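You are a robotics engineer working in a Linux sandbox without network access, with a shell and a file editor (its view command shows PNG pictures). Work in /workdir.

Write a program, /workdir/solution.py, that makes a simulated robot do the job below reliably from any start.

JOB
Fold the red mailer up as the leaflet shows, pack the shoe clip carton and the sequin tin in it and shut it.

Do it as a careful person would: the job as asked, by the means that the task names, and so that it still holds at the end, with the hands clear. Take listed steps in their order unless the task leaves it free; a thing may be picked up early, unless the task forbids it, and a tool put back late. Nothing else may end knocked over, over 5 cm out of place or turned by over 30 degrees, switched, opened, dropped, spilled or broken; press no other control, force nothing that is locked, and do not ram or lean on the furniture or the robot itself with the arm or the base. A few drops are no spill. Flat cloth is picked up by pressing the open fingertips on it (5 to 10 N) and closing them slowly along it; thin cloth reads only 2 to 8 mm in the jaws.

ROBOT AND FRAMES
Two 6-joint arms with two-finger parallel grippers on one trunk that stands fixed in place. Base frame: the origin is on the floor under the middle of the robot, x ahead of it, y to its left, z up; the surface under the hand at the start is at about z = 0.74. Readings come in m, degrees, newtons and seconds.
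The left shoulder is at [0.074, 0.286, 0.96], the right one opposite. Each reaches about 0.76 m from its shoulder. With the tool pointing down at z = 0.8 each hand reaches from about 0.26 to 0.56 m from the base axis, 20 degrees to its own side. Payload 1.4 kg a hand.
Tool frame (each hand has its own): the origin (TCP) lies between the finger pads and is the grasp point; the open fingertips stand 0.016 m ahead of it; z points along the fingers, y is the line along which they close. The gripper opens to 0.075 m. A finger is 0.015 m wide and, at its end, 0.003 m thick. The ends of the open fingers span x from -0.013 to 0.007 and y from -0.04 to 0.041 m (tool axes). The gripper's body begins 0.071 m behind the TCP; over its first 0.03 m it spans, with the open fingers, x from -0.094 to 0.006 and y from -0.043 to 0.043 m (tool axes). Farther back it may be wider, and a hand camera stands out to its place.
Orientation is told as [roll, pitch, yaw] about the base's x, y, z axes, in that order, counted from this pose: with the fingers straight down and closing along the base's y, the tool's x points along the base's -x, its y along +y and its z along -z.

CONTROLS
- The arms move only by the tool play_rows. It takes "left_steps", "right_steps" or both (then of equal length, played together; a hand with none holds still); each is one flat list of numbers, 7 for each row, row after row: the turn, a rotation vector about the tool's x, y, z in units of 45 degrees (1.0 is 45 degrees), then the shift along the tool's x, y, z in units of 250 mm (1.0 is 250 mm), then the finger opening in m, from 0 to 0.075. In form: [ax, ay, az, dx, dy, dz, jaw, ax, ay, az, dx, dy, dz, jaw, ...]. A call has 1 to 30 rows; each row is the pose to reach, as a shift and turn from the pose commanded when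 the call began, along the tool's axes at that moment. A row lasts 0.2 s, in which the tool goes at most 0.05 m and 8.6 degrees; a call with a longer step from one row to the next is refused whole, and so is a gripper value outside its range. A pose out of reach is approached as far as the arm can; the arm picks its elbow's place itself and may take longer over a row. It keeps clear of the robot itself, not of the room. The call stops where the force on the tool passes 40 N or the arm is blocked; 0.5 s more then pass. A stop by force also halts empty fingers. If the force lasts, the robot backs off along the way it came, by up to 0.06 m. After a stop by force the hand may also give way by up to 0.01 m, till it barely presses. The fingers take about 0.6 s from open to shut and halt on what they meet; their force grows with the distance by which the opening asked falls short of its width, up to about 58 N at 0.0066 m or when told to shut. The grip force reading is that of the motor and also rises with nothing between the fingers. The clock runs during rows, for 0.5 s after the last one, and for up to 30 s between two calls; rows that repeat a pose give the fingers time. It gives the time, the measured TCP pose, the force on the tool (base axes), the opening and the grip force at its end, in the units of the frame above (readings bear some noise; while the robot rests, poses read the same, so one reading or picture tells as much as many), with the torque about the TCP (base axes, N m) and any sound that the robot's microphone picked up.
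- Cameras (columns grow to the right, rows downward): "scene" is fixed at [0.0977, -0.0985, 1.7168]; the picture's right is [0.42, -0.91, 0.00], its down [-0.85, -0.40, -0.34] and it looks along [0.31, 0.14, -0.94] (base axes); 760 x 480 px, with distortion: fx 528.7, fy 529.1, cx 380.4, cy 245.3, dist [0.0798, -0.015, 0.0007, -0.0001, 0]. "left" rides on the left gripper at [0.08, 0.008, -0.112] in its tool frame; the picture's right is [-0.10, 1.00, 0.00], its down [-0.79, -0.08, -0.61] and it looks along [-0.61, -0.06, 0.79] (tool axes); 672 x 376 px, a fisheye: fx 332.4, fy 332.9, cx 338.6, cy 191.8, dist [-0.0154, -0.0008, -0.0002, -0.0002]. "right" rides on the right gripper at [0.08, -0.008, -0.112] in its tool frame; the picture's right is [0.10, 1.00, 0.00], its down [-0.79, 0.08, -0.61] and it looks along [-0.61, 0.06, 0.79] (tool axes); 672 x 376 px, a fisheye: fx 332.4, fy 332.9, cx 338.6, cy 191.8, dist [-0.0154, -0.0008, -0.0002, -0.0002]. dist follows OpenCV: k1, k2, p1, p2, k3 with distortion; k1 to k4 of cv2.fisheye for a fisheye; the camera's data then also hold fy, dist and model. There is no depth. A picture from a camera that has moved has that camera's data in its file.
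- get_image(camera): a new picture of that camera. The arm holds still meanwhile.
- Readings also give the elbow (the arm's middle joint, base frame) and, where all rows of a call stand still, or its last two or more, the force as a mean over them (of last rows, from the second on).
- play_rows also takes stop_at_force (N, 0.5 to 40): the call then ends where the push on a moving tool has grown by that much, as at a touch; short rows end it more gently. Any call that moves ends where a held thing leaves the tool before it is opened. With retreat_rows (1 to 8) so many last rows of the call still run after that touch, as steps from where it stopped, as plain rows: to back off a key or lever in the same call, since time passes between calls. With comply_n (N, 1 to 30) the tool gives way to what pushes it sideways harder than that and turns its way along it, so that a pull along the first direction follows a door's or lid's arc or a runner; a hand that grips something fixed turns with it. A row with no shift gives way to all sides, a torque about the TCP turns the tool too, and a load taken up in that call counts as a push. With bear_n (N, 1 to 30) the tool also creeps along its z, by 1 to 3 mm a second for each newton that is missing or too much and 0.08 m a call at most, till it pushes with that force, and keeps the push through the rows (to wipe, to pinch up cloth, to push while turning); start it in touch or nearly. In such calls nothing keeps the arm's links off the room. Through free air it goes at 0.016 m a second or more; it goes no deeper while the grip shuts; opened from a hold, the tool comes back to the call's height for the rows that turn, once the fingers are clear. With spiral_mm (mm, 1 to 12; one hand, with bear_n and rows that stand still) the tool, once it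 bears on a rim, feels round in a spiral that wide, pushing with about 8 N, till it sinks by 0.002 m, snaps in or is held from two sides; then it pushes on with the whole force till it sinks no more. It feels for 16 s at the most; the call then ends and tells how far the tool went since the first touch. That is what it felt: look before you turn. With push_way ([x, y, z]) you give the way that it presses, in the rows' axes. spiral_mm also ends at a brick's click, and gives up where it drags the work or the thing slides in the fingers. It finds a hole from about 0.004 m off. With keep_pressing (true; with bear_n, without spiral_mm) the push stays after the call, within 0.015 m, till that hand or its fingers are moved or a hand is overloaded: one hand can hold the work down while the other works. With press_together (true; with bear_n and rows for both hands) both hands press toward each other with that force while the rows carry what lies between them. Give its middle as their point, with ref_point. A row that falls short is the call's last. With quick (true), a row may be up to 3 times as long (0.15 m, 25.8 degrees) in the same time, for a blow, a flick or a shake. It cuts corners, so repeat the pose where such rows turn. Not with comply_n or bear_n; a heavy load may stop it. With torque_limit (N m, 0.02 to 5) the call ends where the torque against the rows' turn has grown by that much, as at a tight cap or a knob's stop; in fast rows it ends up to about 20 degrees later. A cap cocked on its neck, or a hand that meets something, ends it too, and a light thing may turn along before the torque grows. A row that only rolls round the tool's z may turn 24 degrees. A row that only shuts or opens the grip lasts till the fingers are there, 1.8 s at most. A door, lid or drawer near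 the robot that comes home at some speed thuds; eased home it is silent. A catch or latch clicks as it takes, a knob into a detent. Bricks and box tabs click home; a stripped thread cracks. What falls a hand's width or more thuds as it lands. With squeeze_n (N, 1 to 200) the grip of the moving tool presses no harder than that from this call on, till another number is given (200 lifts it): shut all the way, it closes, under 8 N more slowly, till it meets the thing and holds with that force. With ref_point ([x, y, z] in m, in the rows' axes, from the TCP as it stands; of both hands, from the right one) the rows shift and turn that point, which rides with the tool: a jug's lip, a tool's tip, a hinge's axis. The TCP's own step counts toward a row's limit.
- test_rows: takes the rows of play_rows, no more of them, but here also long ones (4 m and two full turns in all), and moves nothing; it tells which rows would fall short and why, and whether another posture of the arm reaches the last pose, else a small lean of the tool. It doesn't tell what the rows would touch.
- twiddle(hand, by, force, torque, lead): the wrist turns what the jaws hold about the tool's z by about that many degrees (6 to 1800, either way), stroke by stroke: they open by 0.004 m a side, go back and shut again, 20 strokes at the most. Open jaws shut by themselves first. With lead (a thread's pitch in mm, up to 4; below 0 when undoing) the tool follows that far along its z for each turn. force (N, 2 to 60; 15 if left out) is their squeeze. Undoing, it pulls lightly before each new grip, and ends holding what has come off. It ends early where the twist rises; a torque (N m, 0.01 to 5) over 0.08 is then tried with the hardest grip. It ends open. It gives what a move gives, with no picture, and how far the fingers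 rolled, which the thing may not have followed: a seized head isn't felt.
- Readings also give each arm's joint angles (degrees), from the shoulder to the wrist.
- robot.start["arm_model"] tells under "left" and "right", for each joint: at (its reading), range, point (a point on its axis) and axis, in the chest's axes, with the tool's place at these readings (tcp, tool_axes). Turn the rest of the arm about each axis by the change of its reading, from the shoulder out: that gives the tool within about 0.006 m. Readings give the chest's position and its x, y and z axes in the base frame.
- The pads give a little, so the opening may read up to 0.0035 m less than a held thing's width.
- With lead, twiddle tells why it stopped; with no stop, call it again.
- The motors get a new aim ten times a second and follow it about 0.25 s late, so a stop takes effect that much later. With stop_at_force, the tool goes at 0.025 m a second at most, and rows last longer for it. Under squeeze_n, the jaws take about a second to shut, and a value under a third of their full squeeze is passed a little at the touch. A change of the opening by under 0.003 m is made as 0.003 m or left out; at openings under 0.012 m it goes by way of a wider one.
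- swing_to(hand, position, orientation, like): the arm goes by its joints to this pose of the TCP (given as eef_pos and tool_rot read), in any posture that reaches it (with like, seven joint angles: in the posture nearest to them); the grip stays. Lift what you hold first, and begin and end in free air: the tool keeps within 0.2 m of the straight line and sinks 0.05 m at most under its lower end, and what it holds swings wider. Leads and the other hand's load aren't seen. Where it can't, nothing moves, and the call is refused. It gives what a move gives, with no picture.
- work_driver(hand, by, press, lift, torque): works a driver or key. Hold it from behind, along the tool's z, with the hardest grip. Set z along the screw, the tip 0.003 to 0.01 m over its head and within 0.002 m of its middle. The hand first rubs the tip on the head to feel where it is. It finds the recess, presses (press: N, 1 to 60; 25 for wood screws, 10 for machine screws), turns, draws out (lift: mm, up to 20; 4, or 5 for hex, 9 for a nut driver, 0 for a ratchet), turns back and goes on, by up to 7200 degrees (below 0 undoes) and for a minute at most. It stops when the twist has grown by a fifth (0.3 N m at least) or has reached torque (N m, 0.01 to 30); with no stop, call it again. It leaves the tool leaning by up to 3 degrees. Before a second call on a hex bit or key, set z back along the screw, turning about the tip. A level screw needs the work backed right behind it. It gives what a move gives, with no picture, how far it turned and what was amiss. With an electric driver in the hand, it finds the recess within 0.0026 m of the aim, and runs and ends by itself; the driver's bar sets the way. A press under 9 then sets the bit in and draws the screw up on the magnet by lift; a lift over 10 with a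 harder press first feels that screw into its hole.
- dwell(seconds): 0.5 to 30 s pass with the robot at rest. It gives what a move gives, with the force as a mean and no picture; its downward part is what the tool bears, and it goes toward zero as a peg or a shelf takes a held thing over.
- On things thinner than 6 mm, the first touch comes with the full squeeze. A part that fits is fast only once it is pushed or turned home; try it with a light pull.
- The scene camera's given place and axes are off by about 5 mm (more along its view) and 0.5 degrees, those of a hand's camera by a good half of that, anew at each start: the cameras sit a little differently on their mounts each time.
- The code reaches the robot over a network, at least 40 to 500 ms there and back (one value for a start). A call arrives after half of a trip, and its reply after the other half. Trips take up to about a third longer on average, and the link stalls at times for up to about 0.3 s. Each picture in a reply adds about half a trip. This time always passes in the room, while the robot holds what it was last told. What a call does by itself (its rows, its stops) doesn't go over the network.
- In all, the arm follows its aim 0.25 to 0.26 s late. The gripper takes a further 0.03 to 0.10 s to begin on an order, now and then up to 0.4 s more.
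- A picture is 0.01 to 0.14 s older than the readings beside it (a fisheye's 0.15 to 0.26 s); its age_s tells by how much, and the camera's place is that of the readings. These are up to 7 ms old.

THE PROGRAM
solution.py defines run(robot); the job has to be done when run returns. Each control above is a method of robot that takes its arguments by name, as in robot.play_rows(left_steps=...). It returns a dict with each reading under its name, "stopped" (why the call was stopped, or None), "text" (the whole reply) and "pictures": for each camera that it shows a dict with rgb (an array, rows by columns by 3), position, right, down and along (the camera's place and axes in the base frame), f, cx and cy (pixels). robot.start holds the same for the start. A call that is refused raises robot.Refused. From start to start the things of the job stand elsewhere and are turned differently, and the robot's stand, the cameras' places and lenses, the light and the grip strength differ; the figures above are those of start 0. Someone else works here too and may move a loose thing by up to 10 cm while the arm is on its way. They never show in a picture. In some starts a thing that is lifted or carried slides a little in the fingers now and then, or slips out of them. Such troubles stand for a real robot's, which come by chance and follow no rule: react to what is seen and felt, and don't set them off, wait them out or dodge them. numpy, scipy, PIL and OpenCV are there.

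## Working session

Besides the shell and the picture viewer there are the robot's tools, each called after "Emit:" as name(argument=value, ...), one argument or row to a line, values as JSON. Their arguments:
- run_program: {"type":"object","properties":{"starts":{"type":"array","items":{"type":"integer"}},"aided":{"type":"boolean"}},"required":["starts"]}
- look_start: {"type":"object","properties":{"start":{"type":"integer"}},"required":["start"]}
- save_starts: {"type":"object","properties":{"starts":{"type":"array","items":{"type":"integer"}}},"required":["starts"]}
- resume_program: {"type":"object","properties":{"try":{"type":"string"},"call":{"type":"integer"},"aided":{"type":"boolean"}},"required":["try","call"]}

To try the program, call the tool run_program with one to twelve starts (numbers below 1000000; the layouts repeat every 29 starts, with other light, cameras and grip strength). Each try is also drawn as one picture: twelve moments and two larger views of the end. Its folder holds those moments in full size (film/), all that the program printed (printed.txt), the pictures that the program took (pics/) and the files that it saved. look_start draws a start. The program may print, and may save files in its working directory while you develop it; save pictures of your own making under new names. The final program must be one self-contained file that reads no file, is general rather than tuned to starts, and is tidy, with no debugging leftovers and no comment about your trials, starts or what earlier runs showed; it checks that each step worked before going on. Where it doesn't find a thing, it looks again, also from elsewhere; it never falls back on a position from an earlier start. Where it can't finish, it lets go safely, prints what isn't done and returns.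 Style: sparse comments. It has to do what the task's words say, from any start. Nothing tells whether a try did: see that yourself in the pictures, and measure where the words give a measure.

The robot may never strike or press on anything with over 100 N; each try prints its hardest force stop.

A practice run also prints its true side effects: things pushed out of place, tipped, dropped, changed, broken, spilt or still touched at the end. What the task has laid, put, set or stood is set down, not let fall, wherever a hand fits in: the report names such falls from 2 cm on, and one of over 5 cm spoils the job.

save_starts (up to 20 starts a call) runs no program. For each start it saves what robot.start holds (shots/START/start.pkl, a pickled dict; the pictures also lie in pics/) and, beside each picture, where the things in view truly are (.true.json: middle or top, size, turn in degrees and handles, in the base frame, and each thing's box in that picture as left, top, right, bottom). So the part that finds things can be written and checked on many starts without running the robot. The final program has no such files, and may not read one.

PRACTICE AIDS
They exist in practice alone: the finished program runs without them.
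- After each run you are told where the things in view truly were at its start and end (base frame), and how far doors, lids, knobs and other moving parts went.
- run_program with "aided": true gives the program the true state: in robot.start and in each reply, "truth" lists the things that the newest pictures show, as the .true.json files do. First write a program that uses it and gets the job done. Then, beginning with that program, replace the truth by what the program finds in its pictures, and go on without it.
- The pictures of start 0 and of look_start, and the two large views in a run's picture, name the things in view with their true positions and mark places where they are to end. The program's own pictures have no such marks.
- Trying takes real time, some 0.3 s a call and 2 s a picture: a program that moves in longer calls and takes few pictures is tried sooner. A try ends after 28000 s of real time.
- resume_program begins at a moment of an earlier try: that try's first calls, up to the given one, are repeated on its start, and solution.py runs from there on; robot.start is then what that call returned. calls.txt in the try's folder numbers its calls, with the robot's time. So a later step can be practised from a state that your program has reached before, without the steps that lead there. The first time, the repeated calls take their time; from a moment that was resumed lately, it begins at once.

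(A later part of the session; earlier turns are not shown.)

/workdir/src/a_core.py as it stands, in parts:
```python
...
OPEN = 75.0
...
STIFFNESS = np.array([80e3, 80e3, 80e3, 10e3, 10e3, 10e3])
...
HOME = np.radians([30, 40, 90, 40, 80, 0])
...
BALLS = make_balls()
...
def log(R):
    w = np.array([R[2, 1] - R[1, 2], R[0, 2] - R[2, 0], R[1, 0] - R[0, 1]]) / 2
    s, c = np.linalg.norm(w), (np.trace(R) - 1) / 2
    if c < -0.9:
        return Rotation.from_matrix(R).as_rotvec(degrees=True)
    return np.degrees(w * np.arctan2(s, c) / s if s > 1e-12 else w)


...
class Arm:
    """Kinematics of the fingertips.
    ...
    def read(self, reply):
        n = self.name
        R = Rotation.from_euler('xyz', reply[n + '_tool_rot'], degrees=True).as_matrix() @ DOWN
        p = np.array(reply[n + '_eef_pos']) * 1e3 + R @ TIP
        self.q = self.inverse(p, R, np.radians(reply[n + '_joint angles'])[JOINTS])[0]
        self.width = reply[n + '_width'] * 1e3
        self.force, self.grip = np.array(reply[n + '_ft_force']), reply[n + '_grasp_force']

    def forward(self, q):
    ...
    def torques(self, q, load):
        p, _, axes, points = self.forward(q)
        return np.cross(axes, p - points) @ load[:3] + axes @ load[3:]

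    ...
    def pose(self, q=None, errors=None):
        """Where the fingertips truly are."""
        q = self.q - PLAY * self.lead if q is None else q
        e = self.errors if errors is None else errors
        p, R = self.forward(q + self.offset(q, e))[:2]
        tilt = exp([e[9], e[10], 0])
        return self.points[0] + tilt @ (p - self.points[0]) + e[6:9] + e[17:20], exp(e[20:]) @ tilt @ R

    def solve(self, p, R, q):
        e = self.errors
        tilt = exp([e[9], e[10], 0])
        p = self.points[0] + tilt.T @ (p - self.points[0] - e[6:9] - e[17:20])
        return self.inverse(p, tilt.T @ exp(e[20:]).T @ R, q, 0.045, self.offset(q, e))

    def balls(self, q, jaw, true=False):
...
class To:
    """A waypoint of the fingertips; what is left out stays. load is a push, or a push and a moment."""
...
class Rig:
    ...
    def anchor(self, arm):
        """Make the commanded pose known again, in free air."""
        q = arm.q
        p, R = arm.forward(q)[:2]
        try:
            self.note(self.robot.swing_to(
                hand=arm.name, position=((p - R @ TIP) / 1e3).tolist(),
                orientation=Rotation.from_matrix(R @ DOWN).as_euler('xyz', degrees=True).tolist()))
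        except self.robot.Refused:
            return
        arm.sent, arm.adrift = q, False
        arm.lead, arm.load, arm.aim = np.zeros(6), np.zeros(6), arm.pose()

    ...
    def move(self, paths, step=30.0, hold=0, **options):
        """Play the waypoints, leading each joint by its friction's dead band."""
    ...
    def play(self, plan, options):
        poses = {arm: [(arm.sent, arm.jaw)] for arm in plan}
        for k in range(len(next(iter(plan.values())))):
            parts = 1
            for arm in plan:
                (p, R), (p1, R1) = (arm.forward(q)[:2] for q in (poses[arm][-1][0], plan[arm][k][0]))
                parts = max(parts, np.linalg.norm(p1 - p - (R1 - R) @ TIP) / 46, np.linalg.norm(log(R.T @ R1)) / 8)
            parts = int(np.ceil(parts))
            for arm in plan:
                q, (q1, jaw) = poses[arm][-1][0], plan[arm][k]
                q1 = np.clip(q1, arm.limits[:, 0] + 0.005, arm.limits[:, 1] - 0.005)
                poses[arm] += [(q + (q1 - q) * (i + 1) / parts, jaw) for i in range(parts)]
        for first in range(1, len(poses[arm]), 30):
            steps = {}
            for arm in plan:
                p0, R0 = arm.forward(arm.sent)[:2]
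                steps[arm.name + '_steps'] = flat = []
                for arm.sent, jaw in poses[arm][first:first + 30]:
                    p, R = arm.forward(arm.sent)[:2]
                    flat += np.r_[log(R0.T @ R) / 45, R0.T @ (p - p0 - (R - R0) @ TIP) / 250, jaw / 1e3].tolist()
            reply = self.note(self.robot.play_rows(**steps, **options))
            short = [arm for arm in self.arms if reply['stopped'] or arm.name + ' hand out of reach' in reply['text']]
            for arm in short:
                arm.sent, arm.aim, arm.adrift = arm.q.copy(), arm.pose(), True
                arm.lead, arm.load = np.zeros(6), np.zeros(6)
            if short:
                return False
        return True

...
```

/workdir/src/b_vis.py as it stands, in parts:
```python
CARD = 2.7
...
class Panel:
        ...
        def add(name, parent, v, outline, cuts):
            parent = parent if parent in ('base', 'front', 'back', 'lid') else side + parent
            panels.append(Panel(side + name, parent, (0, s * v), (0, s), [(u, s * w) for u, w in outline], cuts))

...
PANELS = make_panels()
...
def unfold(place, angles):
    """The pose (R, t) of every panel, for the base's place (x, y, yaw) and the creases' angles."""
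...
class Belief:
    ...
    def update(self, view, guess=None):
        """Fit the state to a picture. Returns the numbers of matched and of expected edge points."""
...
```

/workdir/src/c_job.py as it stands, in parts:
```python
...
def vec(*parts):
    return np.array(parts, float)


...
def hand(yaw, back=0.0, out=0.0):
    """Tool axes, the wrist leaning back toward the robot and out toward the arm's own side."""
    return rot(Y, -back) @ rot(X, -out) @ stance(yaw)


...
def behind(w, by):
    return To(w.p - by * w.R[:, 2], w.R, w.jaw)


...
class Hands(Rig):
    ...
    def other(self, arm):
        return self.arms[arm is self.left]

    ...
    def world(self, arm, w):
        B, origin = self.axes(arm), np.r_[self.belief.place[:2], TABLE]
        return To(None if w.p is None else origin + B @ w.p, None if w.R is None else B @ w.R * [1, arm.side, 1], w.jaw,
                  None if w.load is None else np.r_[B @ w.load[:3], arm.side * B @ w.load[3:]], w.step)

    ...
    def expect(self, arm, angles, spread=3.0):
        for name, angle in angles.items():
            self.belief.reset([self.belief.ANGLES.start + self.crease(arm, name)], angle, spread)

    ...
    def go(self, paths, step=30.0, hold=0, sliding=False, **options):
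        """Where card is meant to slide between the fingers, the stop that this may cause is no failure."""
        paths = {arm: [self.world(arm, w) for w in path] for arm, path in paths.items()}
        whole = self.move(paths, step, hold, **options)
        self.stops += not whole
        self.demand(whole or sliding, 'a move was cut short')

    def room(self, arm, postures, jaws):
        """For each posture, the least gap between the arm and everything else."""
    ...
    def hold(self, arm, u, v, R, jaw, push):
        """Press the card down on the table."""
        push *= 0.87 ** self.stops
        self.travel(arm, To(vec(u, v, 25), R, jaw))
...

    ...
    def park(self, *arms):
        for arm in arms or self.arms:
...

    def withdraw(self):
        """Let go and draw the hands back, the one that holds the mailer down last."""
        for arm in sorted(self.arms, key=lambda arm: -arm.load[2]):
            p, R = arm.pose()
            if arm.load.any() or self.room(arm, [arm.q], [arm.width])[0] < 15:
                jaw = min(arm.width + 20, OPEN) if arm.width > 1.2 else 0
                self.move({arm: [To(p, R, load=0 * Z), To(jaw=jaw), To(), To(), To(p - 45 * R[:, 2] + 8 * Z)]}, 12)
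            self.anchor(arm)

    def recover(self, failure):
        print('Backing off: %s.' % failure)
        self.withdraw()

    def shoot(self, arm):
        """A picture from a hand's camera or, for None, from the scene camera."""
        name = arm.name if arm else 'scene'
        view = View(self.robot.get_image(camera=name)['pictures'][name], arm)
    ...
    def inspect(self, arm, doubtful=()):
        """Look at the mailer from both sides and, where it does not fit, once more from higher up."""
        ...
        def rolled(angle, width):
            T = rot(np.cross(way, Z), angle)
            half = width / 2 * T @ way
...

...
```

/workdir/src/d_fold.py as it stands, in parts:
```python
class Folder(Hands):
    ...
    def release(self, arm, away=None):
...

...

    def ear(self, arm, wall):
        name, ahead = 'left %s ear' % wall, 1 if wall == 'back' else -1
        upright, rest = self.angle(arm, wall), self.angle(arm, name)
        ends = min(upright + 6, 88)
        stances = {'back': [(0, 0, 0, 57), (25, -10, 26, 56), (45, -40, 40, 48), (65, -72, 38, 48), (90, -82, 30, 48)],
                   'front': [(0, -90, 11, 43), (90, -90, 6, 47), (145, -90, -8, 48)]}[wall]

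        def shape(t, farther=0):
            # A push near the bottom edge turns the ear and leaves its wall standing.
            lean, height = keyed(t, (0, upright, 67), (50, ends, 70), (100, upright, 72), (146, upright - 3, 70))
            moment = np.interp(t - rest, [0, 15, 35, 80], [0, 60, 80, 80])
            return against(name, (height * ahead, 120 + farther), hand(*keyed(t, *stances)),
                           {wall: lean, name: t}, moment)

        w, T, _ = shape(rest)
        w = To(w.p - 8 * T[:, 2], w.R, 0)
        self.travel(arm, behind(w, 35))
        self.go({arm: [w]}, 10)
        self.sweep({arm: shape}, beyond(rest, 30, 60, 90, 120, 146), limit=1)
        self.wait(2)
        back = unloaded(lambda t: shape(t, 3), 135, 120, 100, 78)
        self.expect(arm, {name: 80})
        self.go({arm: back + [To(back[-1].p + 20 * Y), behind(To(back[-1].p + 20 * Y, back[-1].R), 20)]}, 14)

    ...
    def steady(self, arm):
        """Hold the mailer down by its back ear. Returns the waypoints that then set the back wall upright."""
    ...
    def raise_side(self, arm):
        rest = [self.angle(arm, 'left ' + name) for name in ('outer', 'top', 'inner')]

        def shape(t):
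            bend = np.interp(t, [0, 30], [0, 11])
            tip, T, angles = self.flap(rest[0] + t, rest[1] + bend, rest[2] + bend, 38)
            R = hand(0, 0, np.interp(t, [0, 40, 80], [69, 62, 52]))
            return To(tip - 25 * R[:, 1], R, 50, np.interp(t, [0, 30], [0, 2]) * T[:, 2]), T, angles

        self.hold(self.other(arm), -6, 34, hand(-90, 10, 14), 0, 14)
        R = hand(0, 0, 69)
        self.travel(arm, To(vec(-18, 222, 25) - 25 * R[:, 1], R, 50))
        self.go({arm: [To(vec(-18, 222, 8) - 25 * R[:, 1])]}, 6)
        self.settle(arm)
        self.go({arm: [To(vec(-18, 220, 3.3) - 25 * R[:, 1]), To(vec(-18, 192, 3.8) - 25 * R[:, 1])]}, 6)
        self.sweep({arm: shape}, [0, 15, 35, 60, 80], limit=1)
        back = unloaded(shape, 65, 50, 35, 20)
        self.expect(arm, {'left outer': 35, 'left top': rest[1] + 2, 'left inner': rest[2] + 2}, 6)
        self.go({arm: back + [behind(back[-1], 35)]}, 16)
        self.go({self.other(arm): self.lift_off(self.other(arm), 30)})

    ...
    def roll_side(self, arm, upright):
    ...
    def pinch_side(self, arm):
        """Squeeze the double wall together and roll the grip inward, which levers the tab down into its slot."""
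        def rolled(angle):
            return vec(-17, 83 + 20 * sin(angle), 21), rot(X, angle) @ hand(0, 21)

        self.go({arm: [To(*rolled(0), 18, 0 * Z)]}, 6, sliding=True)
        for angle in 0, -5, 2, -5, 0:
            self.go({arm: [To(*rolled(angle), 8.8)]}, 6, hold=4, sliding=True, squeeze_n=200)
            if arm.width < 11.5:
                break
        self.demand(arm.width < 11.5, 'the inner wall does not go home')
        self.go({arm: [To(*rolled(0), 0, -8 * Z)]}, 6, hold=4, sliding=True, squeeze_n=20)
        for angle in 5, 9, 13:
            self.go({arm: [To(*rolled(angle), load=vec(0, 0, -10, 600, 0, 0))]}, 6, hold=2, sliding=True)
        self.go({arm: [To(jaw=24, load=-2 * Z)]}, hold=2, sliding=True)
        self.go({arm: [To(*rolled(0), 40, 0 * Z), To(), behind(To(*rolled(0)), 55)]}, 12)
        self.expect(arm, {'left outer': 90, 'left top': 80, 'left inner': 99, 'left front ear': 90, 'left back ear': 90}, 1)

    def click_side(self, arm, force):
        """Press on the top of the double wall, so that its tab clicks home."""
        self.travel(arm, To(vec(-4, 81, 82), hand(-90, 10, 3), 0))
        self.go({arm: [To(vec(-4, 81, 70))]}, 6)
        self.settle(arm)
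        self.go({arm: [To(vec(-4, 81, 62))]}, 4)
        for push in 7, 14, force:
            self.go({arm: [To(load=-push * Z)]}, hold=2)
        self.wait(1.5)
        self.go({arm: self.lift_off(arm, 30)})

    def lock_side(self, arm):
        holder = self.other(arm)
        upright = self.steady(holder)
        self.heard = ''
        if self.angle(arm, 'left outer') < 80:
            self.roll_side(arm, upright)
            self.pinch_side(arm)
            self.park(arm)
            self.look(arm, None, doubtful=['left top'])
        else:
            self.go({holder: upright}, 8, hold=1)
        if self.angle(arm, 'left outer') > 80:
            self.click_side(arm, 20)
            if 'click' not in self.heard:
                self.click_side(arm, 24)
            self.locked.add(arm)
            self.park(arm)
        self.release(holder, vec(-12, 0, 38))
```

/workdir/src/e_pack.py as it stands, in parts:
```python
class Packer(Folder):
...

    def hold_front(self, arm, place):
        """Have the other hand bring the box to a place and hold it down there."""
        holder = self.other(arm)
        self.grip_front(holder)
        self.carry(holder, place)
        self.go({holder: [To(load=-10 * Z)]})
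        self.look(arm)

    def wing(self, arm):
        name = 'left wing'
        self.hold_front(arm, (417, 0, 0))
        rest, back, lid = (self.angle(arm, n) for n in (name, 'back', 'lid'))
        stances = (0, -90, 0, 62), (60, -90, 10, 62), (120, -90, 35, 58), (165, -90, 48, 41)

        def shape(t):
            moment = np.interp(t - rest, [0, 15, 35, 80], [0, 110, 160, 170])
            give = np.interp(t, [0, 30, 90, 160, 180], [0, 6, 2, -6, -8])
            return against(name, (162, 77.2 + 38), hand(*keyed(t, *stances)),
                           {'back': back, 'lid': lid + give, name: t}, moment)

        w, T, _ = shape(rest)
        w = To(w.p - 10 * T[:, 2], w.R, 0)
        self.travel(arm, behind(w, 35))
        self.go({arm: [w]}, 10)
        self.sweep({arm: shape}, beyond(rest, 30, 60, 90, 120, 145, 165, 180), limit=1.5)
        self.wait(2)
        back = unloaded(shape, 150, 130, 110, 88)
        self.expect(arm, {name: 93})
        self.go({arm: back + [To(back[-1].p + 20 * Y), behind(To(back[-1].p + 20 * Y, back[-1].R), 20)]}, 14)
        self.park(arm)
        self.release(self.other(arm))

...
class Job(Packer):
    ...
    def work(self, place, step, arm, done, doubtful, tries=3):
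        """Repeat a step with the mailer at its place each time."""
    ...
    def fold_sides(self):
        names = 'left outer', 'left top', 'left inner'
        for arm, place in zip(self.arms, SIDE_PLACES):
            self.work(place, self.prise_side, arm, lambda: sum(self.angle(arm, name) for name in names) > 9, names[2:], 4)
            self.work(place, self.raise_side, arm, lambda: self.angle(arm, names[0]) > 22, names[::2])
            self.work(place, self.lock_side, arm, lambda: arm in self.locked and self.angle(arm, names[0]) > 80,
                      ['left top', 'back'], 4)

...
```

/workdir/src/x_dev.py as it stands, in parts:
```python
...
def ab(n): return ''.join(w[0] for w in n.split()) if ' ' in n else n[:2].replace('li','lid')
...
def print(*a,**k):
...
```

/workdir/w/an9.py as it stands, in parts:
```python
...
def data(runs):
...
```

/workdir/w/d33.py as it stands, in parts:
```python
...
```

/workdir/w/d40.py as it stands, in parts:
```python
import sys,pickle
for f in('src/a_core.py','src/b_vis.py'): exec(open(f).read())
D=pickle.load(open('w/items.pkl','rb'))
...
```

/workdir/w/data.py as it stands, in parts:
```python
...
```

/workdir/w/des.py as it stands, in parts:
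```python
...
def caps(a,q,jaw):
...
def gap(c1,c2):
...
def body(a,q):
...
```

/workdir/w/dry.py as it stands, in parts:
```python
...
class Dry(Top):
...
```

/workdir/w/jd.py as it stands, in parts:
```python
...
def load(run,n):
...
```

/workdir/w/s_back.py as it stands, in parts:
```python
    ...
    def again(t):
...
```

```bash
cd /workdir; grep -E "calibrated" runs/093_start3/log.txt | cut -c1-200; sed -n '/^#4[4-7][0-9]/p' runs/093_start3/log.txt | cut -c1-170; for s in 4 5 8 12 26; do grep -E " hold l" runs/093_start$s/log.txt | tail -2 | cut -c1-120; done; cat w/dry.py
```

```text
#19 calibrated [([ 0.5, -0.4,  0.3,  1.3,  0.4,  0.8]), ([ 0.6,  0.3,  0.9, -1. ,  1.1, -0.7])]  off[-0.4 -2.2 -0.1]  |  
#102 calibrated [([ 0.3,  0. , -0.3,  1.4,  0.5,  0.7]), ([ 0.7,  0. ,  0.3, -0.8,  1.6, -1. ])]  off[-1.2 -6.5  0.3]  |  
#443 prise r[-28 177 3]e[-2 5 1] w59.4 | ri2 box[432 48 0 0] 
#444 prise r[-28 179 8]e[-2 2 0] w59.1 | rt2 ri9 
#445 prise r[-28 178 12]e[-2 2 0] w59.1 | rt5 ri13 
#446 prise r[-28 174 23]e[-3 0 -1] | rfe111 rt7 ri33 
#448 prise r[-33 165 55]e[0 -3 0] | rfe86 rt-0 ri14 box[432 57 -1 0] 
#453 inspect see0.97 t1  off[ 0.1 -6.5 -0.4] lt-7 li+17 |  
#454 hold l[-7 34 25]e[4 -2 4] |  the left forearm leant on something, up to 7 N
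#455 hold l[16 25 13]e[-2 3 -4] |  box[433 57 -2 3] the left forearm leant on something, up to 14 N  stopped in row 7 (left hand): the arm was blocked (forearm on somethi
#455 DEMAND hold: a move was cut short .0, 1.0]]
#456 withdraw l[3 40 58]e[8 -9 11] |  box[432 57 -2 0] 
#463 inspect see0.97 t2  off[ 0.5 -6.5  0.2] lt-7 li+17 |  
#465 hold l[13 28 8]e[-3 1 -4] | lt85 li94 the left forearm leant on something, up to 14 N  stopped in row 7 (left hand): the force on the tool passed its limit at 40 N (
#465 DEMAND hold: a move was cut short n row 7 (left hand): the force on the tool passed its limit at 40 N (the readings are from after the stop); the commanded pose is n
#473 inspect see0.98 t1  off[ 0.3 -6.9 -0.6] li+10 |  
exec(open('w/des.py').read().replace('def aimed','def aimed_'))
for f in('src/c_job.py','src/d_fold.py','src/e_pack.py','src/x_dev.py'): exec(open(f).read())
Top=Dev.__mro__[1]
class Dry(Top):
    def __init__(g,place,lim=8,err=(5,22),**A):
        g.arms=g.L,g.R=g.left,g.right=L,R; g.belief=Belief(g.arms); g.belief.place[:]=place; g.belief.angles[:]=ang(**A); g.lim=lim; g.c={}; g.heard=''; g.spots={}; g.locked=set(); g.carried=None; g.stops=0
        for a in g.arms:
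            a.errors=np.zeros(23); a.errors[[3,6]]=err; w=To(vec(390,270*a.side,860),stance(-10*a.side,30,90*a.side)); a.aim=w.p,w.R; a.q=a.inverse(w.p,w.R,Q0)[0]; a.lead=np.zeros(6); a.jaw=a.width=75; a.load=np.zeros(6); g.c[a]=caps(a,a.q,75)
    def look(g,*a,**k): pass
    def see(g,*a,**k): return True
    def learn(g,*a): pass
    def anchor(g,*a): pass
    def shut(g,a,s): a.jaw=a.width=0; return 2.5
    def route(g,a,goal,jaw):
        t=time.time(); r=super().route(a,goal,jaw); f=sys._getframe(2)
        if f.f_code.co_name=='hold': f=f.f_back
        m=g.room(a,r[0],r[1]); print('  route %s:%d %s n%d t%.1f room %.0f..%.0f..%.0f'%(f.f_code.co_name,f.f_lineno,a.name[0],len(m),time.time()-t,m[0],m.min(),m[-1])) if time.time()-t>.8 or m.min()<5 else 0; return r
    def wait(g,*a): pass
    def settle(g,*a,**k): pass
    def demand(g,c,t):
        if not c and 'finger' not in t: print('DEMAND',t)
    def sweep(g,shapes,stops,*a,**k):
        for t in stops[1:]:
            for arm,shape in shapes.items(): g.expect(arm,shape(t)[2])
            g.check({arm:[(*g.full(arm,shape(t)[0]),)] for arm,shape in shapes.items()},'  sweep%d'%t,True)
    def full(g,a,w): w=g.world(a,w); return w.p,w.R,w.jaw,w.load
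    def move(g,paths,step=30,hold=0,**k):
        f=sys._getframe(1)
        while f.f_code.co_name in('go','hold'): f=f.f_back
        if f.f_code.co_name=='travel':
            for a,p in paths.items():
                a.aim=p[-1].p,p[-1].R; a.q=a.solve(*a.aim,HOME)[0]; a.jaw=a.width=p[-1].jaw; g.c[a]=caps(a,a.q,a.jaw)
            return True
        g.check(g.sample(paths,15),'%s:%d'%(f.f_code.co_name,f.f_lineno)); return True
    def check(g,rows,tag,contact=False):
        W={a:{} for a in rows}; n=len(next(iter(rows.values())))
        def worst(a,k,v,lim,extra=''):
            if v<lim and v<W[a].get(k,(1e9,))[0]: W[a][k]=(v,'%s%.0f%s'%(k,v,extra)+('@%s'%ii(g.aim(a).p) if n>1 else ''))
        for i in range(n):
            for a in rows:
                p,Rt,a.jaw,a.load=rows[a][i]; a.aim=p,Rt; a.width=a.jaw; q,m=a.solve(p,Rt,a.q)
                if m>1 and contact: q,m=a.solve(p,Rt,Q0)
                a.q=q; q2=q+a.torques(q,a.load)/STIFFNESS
                mar=np.degrees(np.minimum(np.minimum(q,q2)-a.limits[:,0],a.limits[:,1]-np.maximum(q,q2)))
                worst(a,'MISS',-m,-1); worst(a,'J',mar.min(),14,'(%d)'%(mar.argmin()+1)); worst(a,'body',body(a,q),12); worst(a,'defl',-np.degrees(np.abs(q2-q)).max(),-15)
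                wr=a.forward(q)[3]; worst(a,'ext',np.linalg.norm(wr[2]-wr[1])+np.linalg.norm(wr[3]-wr[2])-np.linalg.norm(wr[3]-wr[1]),50)
                g.c[a]=caps(a,q,a.jaw)
            for a in rows:
                p,Rt=a.aim; c=cloud(p,Rt,a.jaw,a.side); gp=gap(g.c[a],g.c[g.other(a)]); worst(a,'gap',gp[0],25,gp[1])
                near_=(p-c)@Rt[:,2]<=22
                for k,v in touch(c[~near_],g.belief.place,g.belief.angles).items(): worst(a,ab(k) if k not in('base','table','lid') else k,v,g.lim)
                P=a.balls(a.q,a.jaw,True); worst(a,'TUB',(np.max([P[:,2]-TABLE-92,400+P[:,1],490-P[:,0]],0)-BALLS[:,5]).min(),15); P=P[BALLS[:,0]>0]
                for k,(Rp,t) in unfold(g.belief.place,g.belief.angles).items():
                    pn=PANELS[k]; l=(P-t)@Rp; worst(a,'W-'+k[:7],(np.hypot((l@pn.normals.T-(pn.outline*pn.normals).sum(1)).max(1).clip(0),l[:,2])-BALLS[BALLS[:,0]>0,5]).min(),10)
                if not contact:
                    for k,v in touch(c[near_],g.belief.place,g.belief.angles).items():
                        if k not in('base','table'): worst(a,'tip-'+ab(k),v,3)
        for a in rows:
            if W[a]: print(tag,a.name[0],' '.join(v[1] for v in W[a].values()))
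def why(g,a,w,n=4):
    w=g.world(a,w); q,m=a.solve(w.p,w.R,HOME); c=cloud(w.p,w.R,w.jaw,a.side)
    print('miss%.0f q%s room%.0f body%.0f'%(m,ii(np.degrees(q)),g.room(a,[q],[w.jaw])[0],body(a,q)),{ab(k) if k not in('base','table') else k:v for k,v in near(c,g.belief.place,g.belief.angles,25).items()},'gap%.0f%s'%gap(caps(a,q,w.jaw),g.c[g.other(a)]))
```

```bash
cd /workdir; cat > w/d43.py <<'E'
exec(open('w/data.py').read())
for n in 454,455,465:
    s=pickle.load(open('runs/093_start3/state_%d.pkl'%n,'rb')); arms=[Arm.__new__(Arm) for _ in 'lr']
    for a,d in zip(arms,s['arms']): a.__dict__.update(d)
    a=arms[0]; print(n,'q',np.degrees(a.q).round(),'joints',a.forward(a.q)[3].round().tolist(),'tip',a.pose()[0].round(), s['x'][52:].round())
    P=a.balls(a.q,0,True)
    for name,(R,t) in unfold(s['x'][52:55],s['x'][55:]).items():
        panel,local=PANELS[name],(P-t)@R
        beyond=(local@panel.normals.T-(panel.outline*panel.normals).sum(1)).max(-1); g=np.hypot(beyond.clip(0),local[...,2])-BALLS[:,5]
        if g.min()<25: print('   ',name,g.min().round(),BALLS[g.argmin()].round())
E
python w/d43.py; ls runs/093_start3/pics | grep png | awk -F_ '$1>480 && $1<530' | tr '\n' ' '; ls runs/093_start3/film
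```

```text
454 q [ 32.  35. 107.  21.  82. -60.] joints [[60.0, 300.0, 919.0], [77.0, 289.0, 960.0], [204.0, 210.0, 1177.0], [375.0, 105.0, 1025.0], [426.0, 73.0, 966.0], [400.0, 83.0, 921.0]] tip [430.  83. 769.] [432.  51.  -1.  89.  90.  -0.   1.  91.  91.  90.  85. 105.   1.  86.  79.  -1.   2.  12.   0.]
    base 25.0 [ 0.  2. -1. -3. -1.  4.]
    tuck -3.0 [  2.  79.  -2. -85.   0.  26.]
455 q [ 31.  38. 107.  14.  82. -60.] joints [[60.0, 300.0, 919.0], [77.0, 290.0, 960.0], [216.0, 206.0, 1168.0], [378.0, 108.0, 1001.0], [433.0, 75.0, 947.0], [409.0, 83.0, 900.0]] tip [446.  78. 748.] [432.  51.  -1.  89.  90.  -0.   1.  91.  91.  90.  85. 105.   1.  86.  79.  -1.   2.  12.   0.]
    base 5.0 [ 0.  2. -1. -3. -1.  4.]
    front 16.0 [  0.  -4. -34. -86.   0.  10.]
    lid 14.0 [  0.  -4.  34. -86.   0.  10.]
    tuck -13.0 [  2.  79.  -2. -85.   0.  26.]
465 q [ 31.  38. 107.  14.  82. -60.] joints [[60.0, 300.0, 919.0], [77.0, 290.0, 960.0], [217.0, 204.0, 1166.0], [377.0, 107.0, 997.0], [431.0, 74.0, 942.0], [407.0, 83.0, 895.0]] tip [443.  79. 743.] [432.  51.  -2.  89.  90.  -0.   1.  91.  91.  90.  85. 105.   1.  86.  79.  -0.   1.  13.   0.]
    base 0.0 [ 0.  2. -1. -3. -1.  4.]
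    front 10.0 [  0.  -4. -34. -86.   0.  10.]
    lid 18.0 [  0.  -4.  34. -86.   0.  10.]
    tuck -9.0 [  2.  79.  -2. -85.   0.  26.]
483_right.png 497_right.png 498_left.png 499_scene.png 507_right.png 508_left.png 509_scene.png 517_right.png 518_left.png 519_scene.png 00_0s.png
01_75s.png
02_163s.png
03_281s.png
04_421s.png
05_554s.png
06_714s.png
07_842s.png
08_985s.png
09_1085s.png
10_1302s.png
11_1409s.png
```

View /workdir/runs/093_start3/film.png

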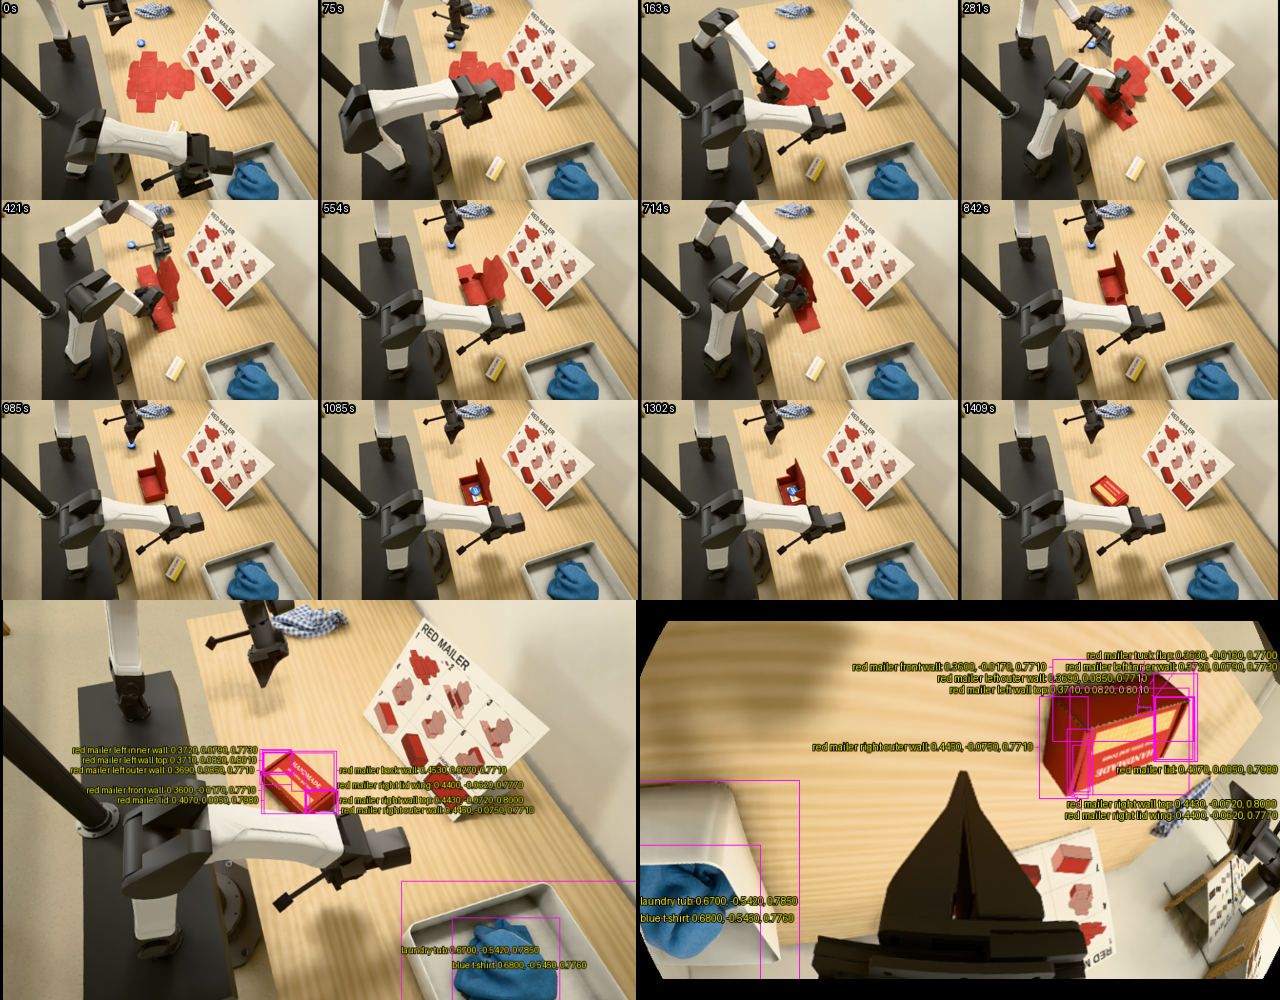

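```bash
cd /workdir; cat > w/d44.py <<'E'
exec(open('w/dry.py').read())
def gaps(g,a,w):
    w=g.world(a,w); q,m=a.solve(w.p,w.R,HOME); P=a.balls(q,0,True); o={}
    for name,(R,t) in unfold(g.belief.place,g.belief.angles).items():
        if name=='base': continue
        panel,local=PANELS[name],(P-t)@R
        beyond=(local@panel.normals.T-(panel.outline*panel.normals).sum(1)).max(-1); o[name]=(np.hypot(beyond.clip(0),local[...,2])-BALLS[:,5]-CARD/2).min()
    b=g.other(a); gp=[]
    for p,R in ((vec(-18,69,121),hand(0,0,52)),(vec(-18,105,117),hand(0,0,57))):
        w2=g.world(b,To(p,R,50)); gp.append(gap(caps(a,q,0),caps(b,b.solve(w2.p,w2.R,HOME)[0],50))[0])
    o['arm']=min(gp)-12; o['J']=np.degrees(np.minimum(q-a.limits[:,0],a.limits[:,1]-q)).min(); o['body']=body(a,q); o['miss']=50-20*m
    return o
res=[]
for u,v,yaw,back,out in [(-6,34,-90,10,14)]+[(u,v,yaw,back,out) for u in(-6,2,10) for v in(34,) for yaw in(-90,-75) for back in(14,20,26) for out in(14,24,34)]:
    worst={}
    for side,place,A in (('L',(432,42,0),dict(fr=89,ba=90,lfe=90,lbe=90,lo=90,lt=90,li=90,rfe=86,rbe=80)),('L',(432,56,-3),dict(fr=89,ba=90,lfe=90,lbe=90,lo=90,lt=90,li=90,rfe=86,rbe=80)),('R',(432,0,0),dict(fr=80,ba=72,lfe=86,lbe=80,rfe=86,rbe=80))):
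        for err in (5,22),(0,0):
            g=Dry(place,err=err,**A)
            for k,x in gaps(g,getattr(g,side),To(vec(u,v,0),hand(yaw,back,out),0)).items(): worst[k]=min(worst.get(k,99),x)
    res.append((min(worst.values()),(u,v,yaw,back,out),' '.join('%s%.0f'%(ab(k),x) for k,x in sorted(worst.items(),key=lambda t:t[1])[:4])))
for r in res[:1]+sorted(res,reverse=True)[:8]: print(r[1],r[2])
E
python w/d44.py
```

```text
(-6, 34, -90, 10, 14) tu-6 fr6 ar11 lid14
(-6, 34, -90, 14, 14) fr3 tu9 ar9 lt21
(-6, 34, -75, 20, 14) fr1 ar10 tu18 li22
(2, 34, -75, 20, 14) fr0 tu10 ar11 lid22
(2, 34, -90, 14, 14) tu0 fr2 ar11 lid19
(10, 34, -75, 20, 14) fr-1 tu1 ar12 lid14
(-6, 34, -90, 14, 24) fr-1 tu6 lt6 li7
(-6, 34, -90, 20, 14) fr-1 ar5 lt19 li20
(2, 34, -90, 14, 24) tu-2 fr-2 lt6 li6
```

```bash
cd /workdir; sed -i "s/for u in(-6,2,10) for v in(34,) for yaw in(-90,-75) for back in(14,20,26) for out in(14,24,34)/for u in(-8,-3) for v in(34,40) for yaw in(-90,-80,-70) for back in(15,18) for out in(10,15)/; s/o\['arm'\]=min(gp)-12/o['front']+=8; o['arm']=min(gp)-10/" w/d44.py; python w/d44.py
```

```text
(-6, 34, -90, 10, 14) tu-6 ar13 lid14 fr14
(-8, 40, -90, 15, 10) fr11 ar13 tu14 lt21
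(-8, 34, -90, 15, 10) ar11 fr11 tu15 lt26
(-8, 40, -80, 18, 10) fr10 ar15 tu17 li23
(-8, 34, -80, 18, 10) fr10 ar12 tu18 lt28
(-8, 40, -90, 15, 15) fr10 tu13 ar14 lt14
(-8, 34, -70, 18, 10) tu10 fr11 ar13 lid21
(-3, 40, -80, 18, 10) fr10 tu12 ar16 li23
(-3, 34, -90, 15, 10) tu10 fr11 ar12 lid23
```

```bash
cd /workdir; python - <<'E'
p='src/d_fold.py'; s=open(p).read()
s=s.replace("self.hold(self.other(arm), -6, 34, hand(-90, 10, 14), 0, 14)","self.hold(self.other(arm), -8, 37, hand(-90, 15, 11), 0, 14)")
open(p,'w').write(s)
E
grep -hE "leant|blocked|touched" runs/0{89,93}*/log.txt | cut -c1-150 | head; grep -hE "out of reach" runs/0{89,93}*/log.txt | cut -c1-60 | head -20
cat > w/d45.py <<'E'
exec(open('w/dry.py').read())
import glob
# model gap between the commanded postures, per call
for d in sorted(glob.glob('runs/093_start*')):
    o=[]; oor={int(l[1:].split()[0]) for l in open(d+'/log.txt') if 'out of reach' in l}; name={int(l[1:].split()[0]):l.split()[1] for l in open(d+'/log.txt') if l[0]=='#'}
    for f in sorted(glob.glob(d+'/state_*.pkl'),key=lambda f:int(f.split('_')[-1][:-4])):
        s=pickle.load(open(f,'rb')); arms=[Arm.__new__(Arm) for _ in 'lr']
        for a,x in zip(arms,s['arms']): a.__dict__.update(x)
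        P=[a.balls(a.sent,a.jaw) for a in arms]; G=(cdist(*P)-BALLS[:,5]-BALLS[:,5:6]).min()
        if G<14 or s['n'] in oor: o.append('%d%s:%.0f%s'%(s['n'],name.get(s['n'],'')[:5],G,'!'*(s['n'] in oor)))
    print(d[9:],' '.join(o))
E
python w/d45.py
```

```text
#454 hold l[-7 34 25]e[4 -2 4] |  the left forearm leant on something, up to 7 N
#455 hold l[16 25 13]e[-2 3 -4] |  box[433 57 -2 3] the left forearm leant on something, up to 14 N  stopped in row 7 (left hand): the arm was blocked
stopped in row 7 (left hand): the arm was blocked (forearm on something outside); the commanded pose is now the measured one
#465 hold l[13 28 8]e[-3 1 -4] | lt85 li94 the left forearm leant on something, up to 14 N  stopped in row 7 (left hand): the force on the tool passed
#513 pinch_side r[-19 85 21]e[-2 1 -3] w14.4 | rt88 ri92 rig
#536 click_side r[-4 82 68]e[-1 -1 1] |  right hand out of r
#542 click_side r[2 73 75]e[0 0 1] |  right hand out of reac
#543 withdraw r[3 74 76]e[-1 -1 1] |  right hand out of reac
#472 pinch_side r[-24 93 6]e[0 -1 0] | fr86 rt59 ri120 right
#374 pinch_side l[-21 82 21]e[-2 1 -3] w13.6 | lt74 li106 le
#407 pinch_side l[-29 92 6]e[0 -1 0] | lt62 left hand out of
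#408 pinch_side l[-29 92 6]e[0 -1 1] w24.5 |  left hand out 
#409 withdraw l[-26 98 9]e[0 -1 1] w40.3 |  left hand out of
start12 
start26 371:4 377click:4 388click:11 432:9 512pinch:11 513pinch:4! 514pinch:9 532:10 536click:17! 542DEMAN:7! 543withd:7! 545withd:9 562:12 563:12 566:2 574:7
start3 
start4 381:11
start5 410:10 494pinch:6 495:10
start6 
start8 347:8 350:8 351:11 357:10 471pinch:3 472pinch:7!
start9 373:8 374pinch:16! 405pinch:9 406pinch:0 407pinch:-10! 408DEMAN:-10! 409withd:-8! 411withd:8
```

```bash
cd /workdir; cat > w/d46.py <<'E'
exec(open('w/dry.py').read())
def G(g,a,wa,wb):
    P=[]
    for arm,w in (a,wa),(g.other(a),wb):
        w=g.world(arm,w); q,m=arm.solve(w.p,w.R,HOME); q=q+arm.torques(q,w.load)/STIFFNESS; P.append(arm.balls(q,w.jaw))
    D=cdist(*P)-BALLS[:,5]-BALLS[:,5:6]; i,j=np.unravel_index(D.argmin(),D.shape); return D.min(),BALLS[i,:4].round(),BALLS[j,:4].round()
H=dict(steady=To(vec(23.5,85,38),hand(0,55),0,-8*Z),front38=To(vec(-51.5,38,46),hand(-90,0,54),0,-10*Z),front38l=To(vec(-60,38,46),hand(-90,12,54),0,-10*Z),front50=To(vec(-51.5,50,46),hand(-90,0,54),0,-10*Z))
for side,place in ('L',(432,0,0)),('R',(432,42,0)):
  g=Dry(place,err=(2,10)); a=getattr(g,side)
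  for k,h in H.items():
    r=[min((G(g,a,To(vec(-4,81,z),hand(-90,10,out),0,-f*Z),h) for z,f in((82,0),(62,0),(62,24))),key=lambda t:t[0]) for out in(3,8)]
    print(side,k,'%.0f %.0f'%(r[0][0],r[1][0]),r[0][1:])
E
python w/d46.py
```

```text
L steady 21 25 (array([  0., -84., -34., -86.]), array([  2.,  79.,  -2., -85.]))
L front38 49 59 (array([  0., -84., -34., -86.]), array([  0., -84.,  14., -86.]))
L front38l 54 64 (array([  0., -84., -34., -86.]), array([  0., -84.,  34., -86.]))
L front50 60 70 (array([  0., -84., -34., -86.]), array([  0., -84.,  14., -86.]))
R steady 26 31 (array([  0., -84., -34., -86.]), array([  2.,  79.,  -2., -85.]))
R front38 46 55 (array([  0., -84., -34., -86.]), array([  0., -84.,  14., -86.]))
R front38l 49 59 (array([  0., -84., -34., -86.]), array([  0., -84.,  34., -86.]))
R front50 56 66 (array([  0., -84., -34., -86.]), array([  0., -84.,   5., -86.]))
```

```bash
cd /workdir; python - <<'E'
p='src/d_fold.py'; s=open(p).read()
a=s.index("        self.go({arm: [To(*rolled(0), 0, -8 * Z)]}"); b=s.index("    def click_side(")
s=s[:a]+'''        self.go({arm: [To(*rolled(0), 0, -8 * Z)]}, 6, hold=4, sliding=True, squeeze_n=26)
        self.expect(arm, {'left outer': 90, 'left top': 84, 'left inner': 95, 'left front ear': 90, 'left back ear': 90}, 1)
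        self.release(self.other(arm), vec(-12, 0, 38))
        self.park(self.other(arm))
        for angle in range(5, 26, 4):
            clicked = 'click' in self.heard
            self.go({arm: [To(*rolled(angle), load=vec(0, 0, -10, 750, 0, 0))]}, 6, hold=2, sliding=True)
            if clicked:
                break
        self.go({arm: [To(jaw=arm.width + 14, load=vec(0, 0, -4, 500, 0, 0))]}, hold=3, sliding=True)
        self.go({arm: [To(*rolled(0), 40, 0 * Z), To(), behind(To(*rolled(0)), 55)]}, 12)

'''+s[b:]
a=s.index("    def lock_side(")
s=s[:a]+'''    def lock_side(self, place, arm):
        if self.angle(arm, 'left outer') < 80:
            self.heard = ''
            self.roll_side(arm, self.steady(self.other(arm)))
            self.pinch_side(arm)
            self.inspect(arm, ['left top', 'back'])
        if self.angle(arm, 'left outer') > 80:
            self.hold_front(arm, place)
            self.click_side(arm, 20)
            if 'click' not in self.heard:
                self.click_side(arm, 24)
            self.locked.add(arm)
            self.park(arm)
            self.release(self.other(arm))
'''
q='src/e_pack.py'; t=open(q).read()
a=t.index("    def hold_front("); b=t.index("    def wing(")
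hf=t[a:b]; t=t[:a]+t[b:]
t=t.replace('''self.work(place, self.lock_side, arm, lambda: arm in self.locked and self.angle(arm, names[0]) > 80,
                      ['left top', 'back'], 4)''','''self.work(place, partial(self.lock_side, place), arm, lambda: arm in self.locked and self.angle(arm, names[0]) > 80,
                      ['left top', 'back'], 5)''')
open(q,'w').write(t)
s=s.replace("    def ear(self",hf+"    def ear(self")
open(p,'w').write(s)

p='src/a_core.py'; s=open(p).read()
s=s.replace('''                arm.lead, arm.load = np.zeros(6), np.zeros(6)
            if short:''','''                arm.lead, arm.load = np.zeros(6), np.zeros(6)
                if not reply['stopped']:
                    self.anchor(arm)
            if short:''').replace('"""Make the commanded pose known again, in free air."""','"""Make the commanded pose known again."""')
open(p,'w').write(s)

p='src/c_job.py'; s=open(p).read()
a=s.index("    def withdraw("); b=s.index("    def recover(")
s=s[:a]+'''    def withdraw(self):
        """Let go and draw the hands back, the one that holds the mailer down last."""
        waiting = sorted(self.arms, key=lambda arm: -arm.load[2])
        for arm in waiting * 2:
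            if arm in waiting and self.draw_back(arm):
                waiting.remove(arm)

    def draw_back(self, arm):
        (p, R), whole = arm.pose(), True
        if arm.load.any() or self.room(arm, [arm.q], [arm.width])[0] < 15:
            jaw = min(arm.width + 20, OPEN) if arm.width > 1.2 else 0
            whole = self.move({arm: [To(p, R, load=0 * Z), To(jaw=jaw), To(), To(), To(p - 45 * R[:, 2] + 8 * Z)]}, 12)
        self.anchor(arm)
        return whole

'''+s[b:]
open(p,'w').write(s)
E
python w/d33.py 2>&1 | sed -n '/-- sides/,$p' | cut -c1-130 | grep -vE "^  sweep" | head -70; cat w/e54.py
```

```text
-- sides
prise:292 l tip-lo0@[-28 180 3]
prise:293 l tip-lo0 tip-lt0 tip-li0
prise:295 l tip-lo0@[-28 178 6] tip-lt0@[-28 178 6] tip-li3@[-28 178 6]
prise:295 l tip-lo1 tip-lt0
prise:295 l tip-lo1@[-28 177 16] tip-lt0@[-28 177 16] lfe0@[-28 174 23] fr7@[-28 174 23] lbe5@[-28 174 23]
prise:298 l fr0@[-33 165 35] lfe0@[-28 174 23] lbe5@[-28 174 23] tip-lo0@[-28 174 23] tip-lt1@[-28 174 23]
raise_side:259 r fr6@[-8 37 3]
raise_side:264 l table5@[-18 211 27]
raise_side:268 l li3@[-18 142 99] tip-li0@[-18 142 99]
raise_side:269 r fr6@[-8 37 3]
steady:242 r tip-rbe0@[43 90 47]
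roll_side:311 r tip-rbe0@[39 85 46]
pinch_side:320 l lfe0 lo2 lt4 li3 tip-lfe0 tip-lo2 tip-li0
pinch_side:322 l lfe0 lo0 lt0 li0 tip-lfe0 tip-lo0 tip-li0
pinch_side:326 l lfe0 lo0 lt0 li0 tip-lfe0 tip-lo0 tip-li0
release:174 r tip-rbe0@[25 85 39]
pinch_side:332 l lfe0 lo0 lt0 li0 tip-lfe0 tip-lo0 tip-li0
pinch_side:332 l lfe0 lo0 lt0 li0 tip-lfe0 tip-lo0 tip-li0
pinch_side:332 l lfe0 lo0 lt0 li0 tip-lfe0 tip-lo0 tip-li0
pinch_side:332 l lfe0 lo0 lt0 li0 tip-lfe0 tip-lo0 tip-li0
pinch_side:332 l lfe0 lo0 lt0 li0 tip-lfe0 tip-lo0 tip-li0
pinch_side:332 l lfe0 lo0 lt0 li0 tip-lfe0 tip-lo0 tip-li0
pinch_side:335 l lfe0 lo0 lt0 li0 tip-lfe0 tip-lo0 tip-li0
pinch_side:336 l lo7@[-17 89 21] lt8@[-17 89 21]
carry:169 r fr0 tip-fr0
carry:170 r fr0 tip-fr0
hold_front:186 r fr0 tip-fr0
click_side:343 l tip-lo1 tip-lt0 tip-li0
click_side:345 l tip-lo1 tip-lt0 tip-li0
click_side:345 l gap25rackA/slope tip-lo1 tip-lt0 tip-li0
click_side:345 l gap25rackA/slope tip-lo1 tip-lt0 tip-li0
click_side:347 l tip-lo1@[-4 81 62] tip-lt0@[-4 81 62] tip-li0@[-4 81 62]
click_side:343 l tip-lo1 tip-lt0 tip-li0
click_side:345 l tip-lo1 tip-lt0 tip-li0
click_side:345 l gap25rackA/slope tip-lo1 tip-lt0 tip-li0
click_side:345 l gap25rackA/slope tip-lo1 tip-lt0 tip-li0
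click_side:347 l tip-lo1@[-4 81 62] tip-lt0@[-4 81 62] tip-li0@[-4 81 62]
release:174 r fr0@[-59 38 46] tip-fr0@[-59 38 46]
carry:169 l fr0@[-59 10 46] tip-fr0@[-59 10 46]
carry:170 l fr0 lt8 li8 tip-fr0
release:174 l fr0@[-59 38 46] lt8@[-59 38 46] li8@[-59 38 46] tip-fr0@[-59 38 46]
prise:292 r tip-ro0@[-28 180 3]
prise:293 r tip-ro0 tip-rt0 tip-ri0
prise:295 r tip-ro0@[-28 178 6] tip-rt0@[-28 178 6] tip-ri3@[-28 178 6]
prise:295 r tip-ro1 tip-rt0
prise:295 r tip-ro1@[-28 177 16] tip-rt0@[-28 177 16] rfe0@[-28 174 23] fr7@[-28 174 23] rbe5@[-28 174 23]
prise:298 r fr0@[-33 165 35] rfe0@[-28 174 23] rbe1@[-28 174 23] tip-ro0@[-28 174 23] tip-rt1@[-28 174 23]
raise_side:259 l fr6@[-8 37 3]
raise_side:264 r table5@[-18 211 27]
raise_side:268 r ri3@[-18 142 99] tip-ri0@[-18 142 99]
raise_side:269 l fr6@[-8 37 3]
steady:242 l lo0@[25 85 40] lt0@[25 85 40] li0@[25 85 40] tip-lbe0@[25 85 40] tip-lo0@[25 85 40] tip-lt1@[25 85 40] tip-li0@[25 85
roll_side:311 l lo0@[25 85 40] lt0@[25 85 40] li0@[25 85 40] tip-lbe0@[25 85 40] tip-lo0@[25 85 40] tip-lt1@[25 85 39] tip-li0@[25
pinch_side:320 r rfe0 ro2 rt4 ri3 tip-rfe0 tip-ro2 tip-ri0
pinch_side:322 r rfe0 ro0 rt0 ri0 tip-rfe0 tip-ro0 tip-ri0
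pinch_side:326 r rfe0 ro0 rt0 ri0 tip-rfe0 tip-ro0 tip-ri0
release:174 l lfe7@[25 85 39] lo0@[25 85 39] lt0@[25 85 39] li0@[25 85 39] tip-lbe0@[25 85 39] tip-lo0@[25 85 39] tip-lt1@[25 85 3
pinch_side:332 r rfe0 ro0 rt0 ri0 tip-rfe0 tip-ro0 tip-ri0
pinch_side:332 r rfe0 ro0 rt0 ri0 tip-rfe0 tip-ro0 tip-ri0
pinch_side:332 r rfe0 ro0 rt0 ri0 tip-rfe0 tip-ro0 tip-ri0
pinch_side:332 r rfe0 ro0 rt0 ri0 tip-rfe0 tip-ro0 tip-ri0
pinch_side:332 r rfe0 ro0 rt0 ri0 tip-rfe0 tip-ro0 tip-ri0
pinch_side:332 r rfe0 ro0 rt0 ri0 tip-rfe0 tip-ro0 tip-ri0
pinch_side:335 r rfe0 ro0 rt0 ri0 tip-rfe0 tip-ro0 tip-ri0
pinch_side:336 r ro7@[-17 89 21] rt8@[-17 89 21]
carry:169 l fr0 tip-fr0
carry:170 l fr0 lt8 li8 tip-fr0
hold_front:186 l fr0 lt8 li8 tip-fr0
click_side:343 r tip-ro1 tip-rt0 tip-ri0
LOUD=1
def run(robot):
    g=Dev(robot); g.quiet=False; L,R=g.arms
    def say():
        a=g.robot.now(); Rt=g.axes(L).T@L.pose()[1]; print('    %s off %.2f gf %s w%.1f roll %.1f'%(a[6:9].round(1),6.8*sin(a[7])+60*sin(180-a[7]-a[8]),re.findall(r'left_grasp_force: (\S+)',g.robot.text),L.width,np.degrees(np.arcsin(Rt[2,1]))))
    def go(path,*a,**k):
        g.go({L:path},*a,sliding=True,**k); say()
    g.go({R:[To(R=hand(0,53))]},6,hold=1,sliding=True)
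    go([To(vec(-12,83,22),hand(0,22),18,0*Z)],6,hold=1)
    go([To(jaw=0)],hold=5,squeeze_n=20); g.wait(); say()
    go([To(load=-8*Z)],hold=1)
    for a in 3,6,9,12:
        go([To(vec(-12,83+20*sin(a),21),rot(X,a)@hand(0,22),load=vec(0,0,-10,min(a*200,600),0,0))],6,hold=2)
    go([To(jaw=22,load=-2*Z)],hold=2,squeeze_n=200)
    go([To(R=hand(0,22),jaw=40,load=0*Z)],8,hold=2)
```

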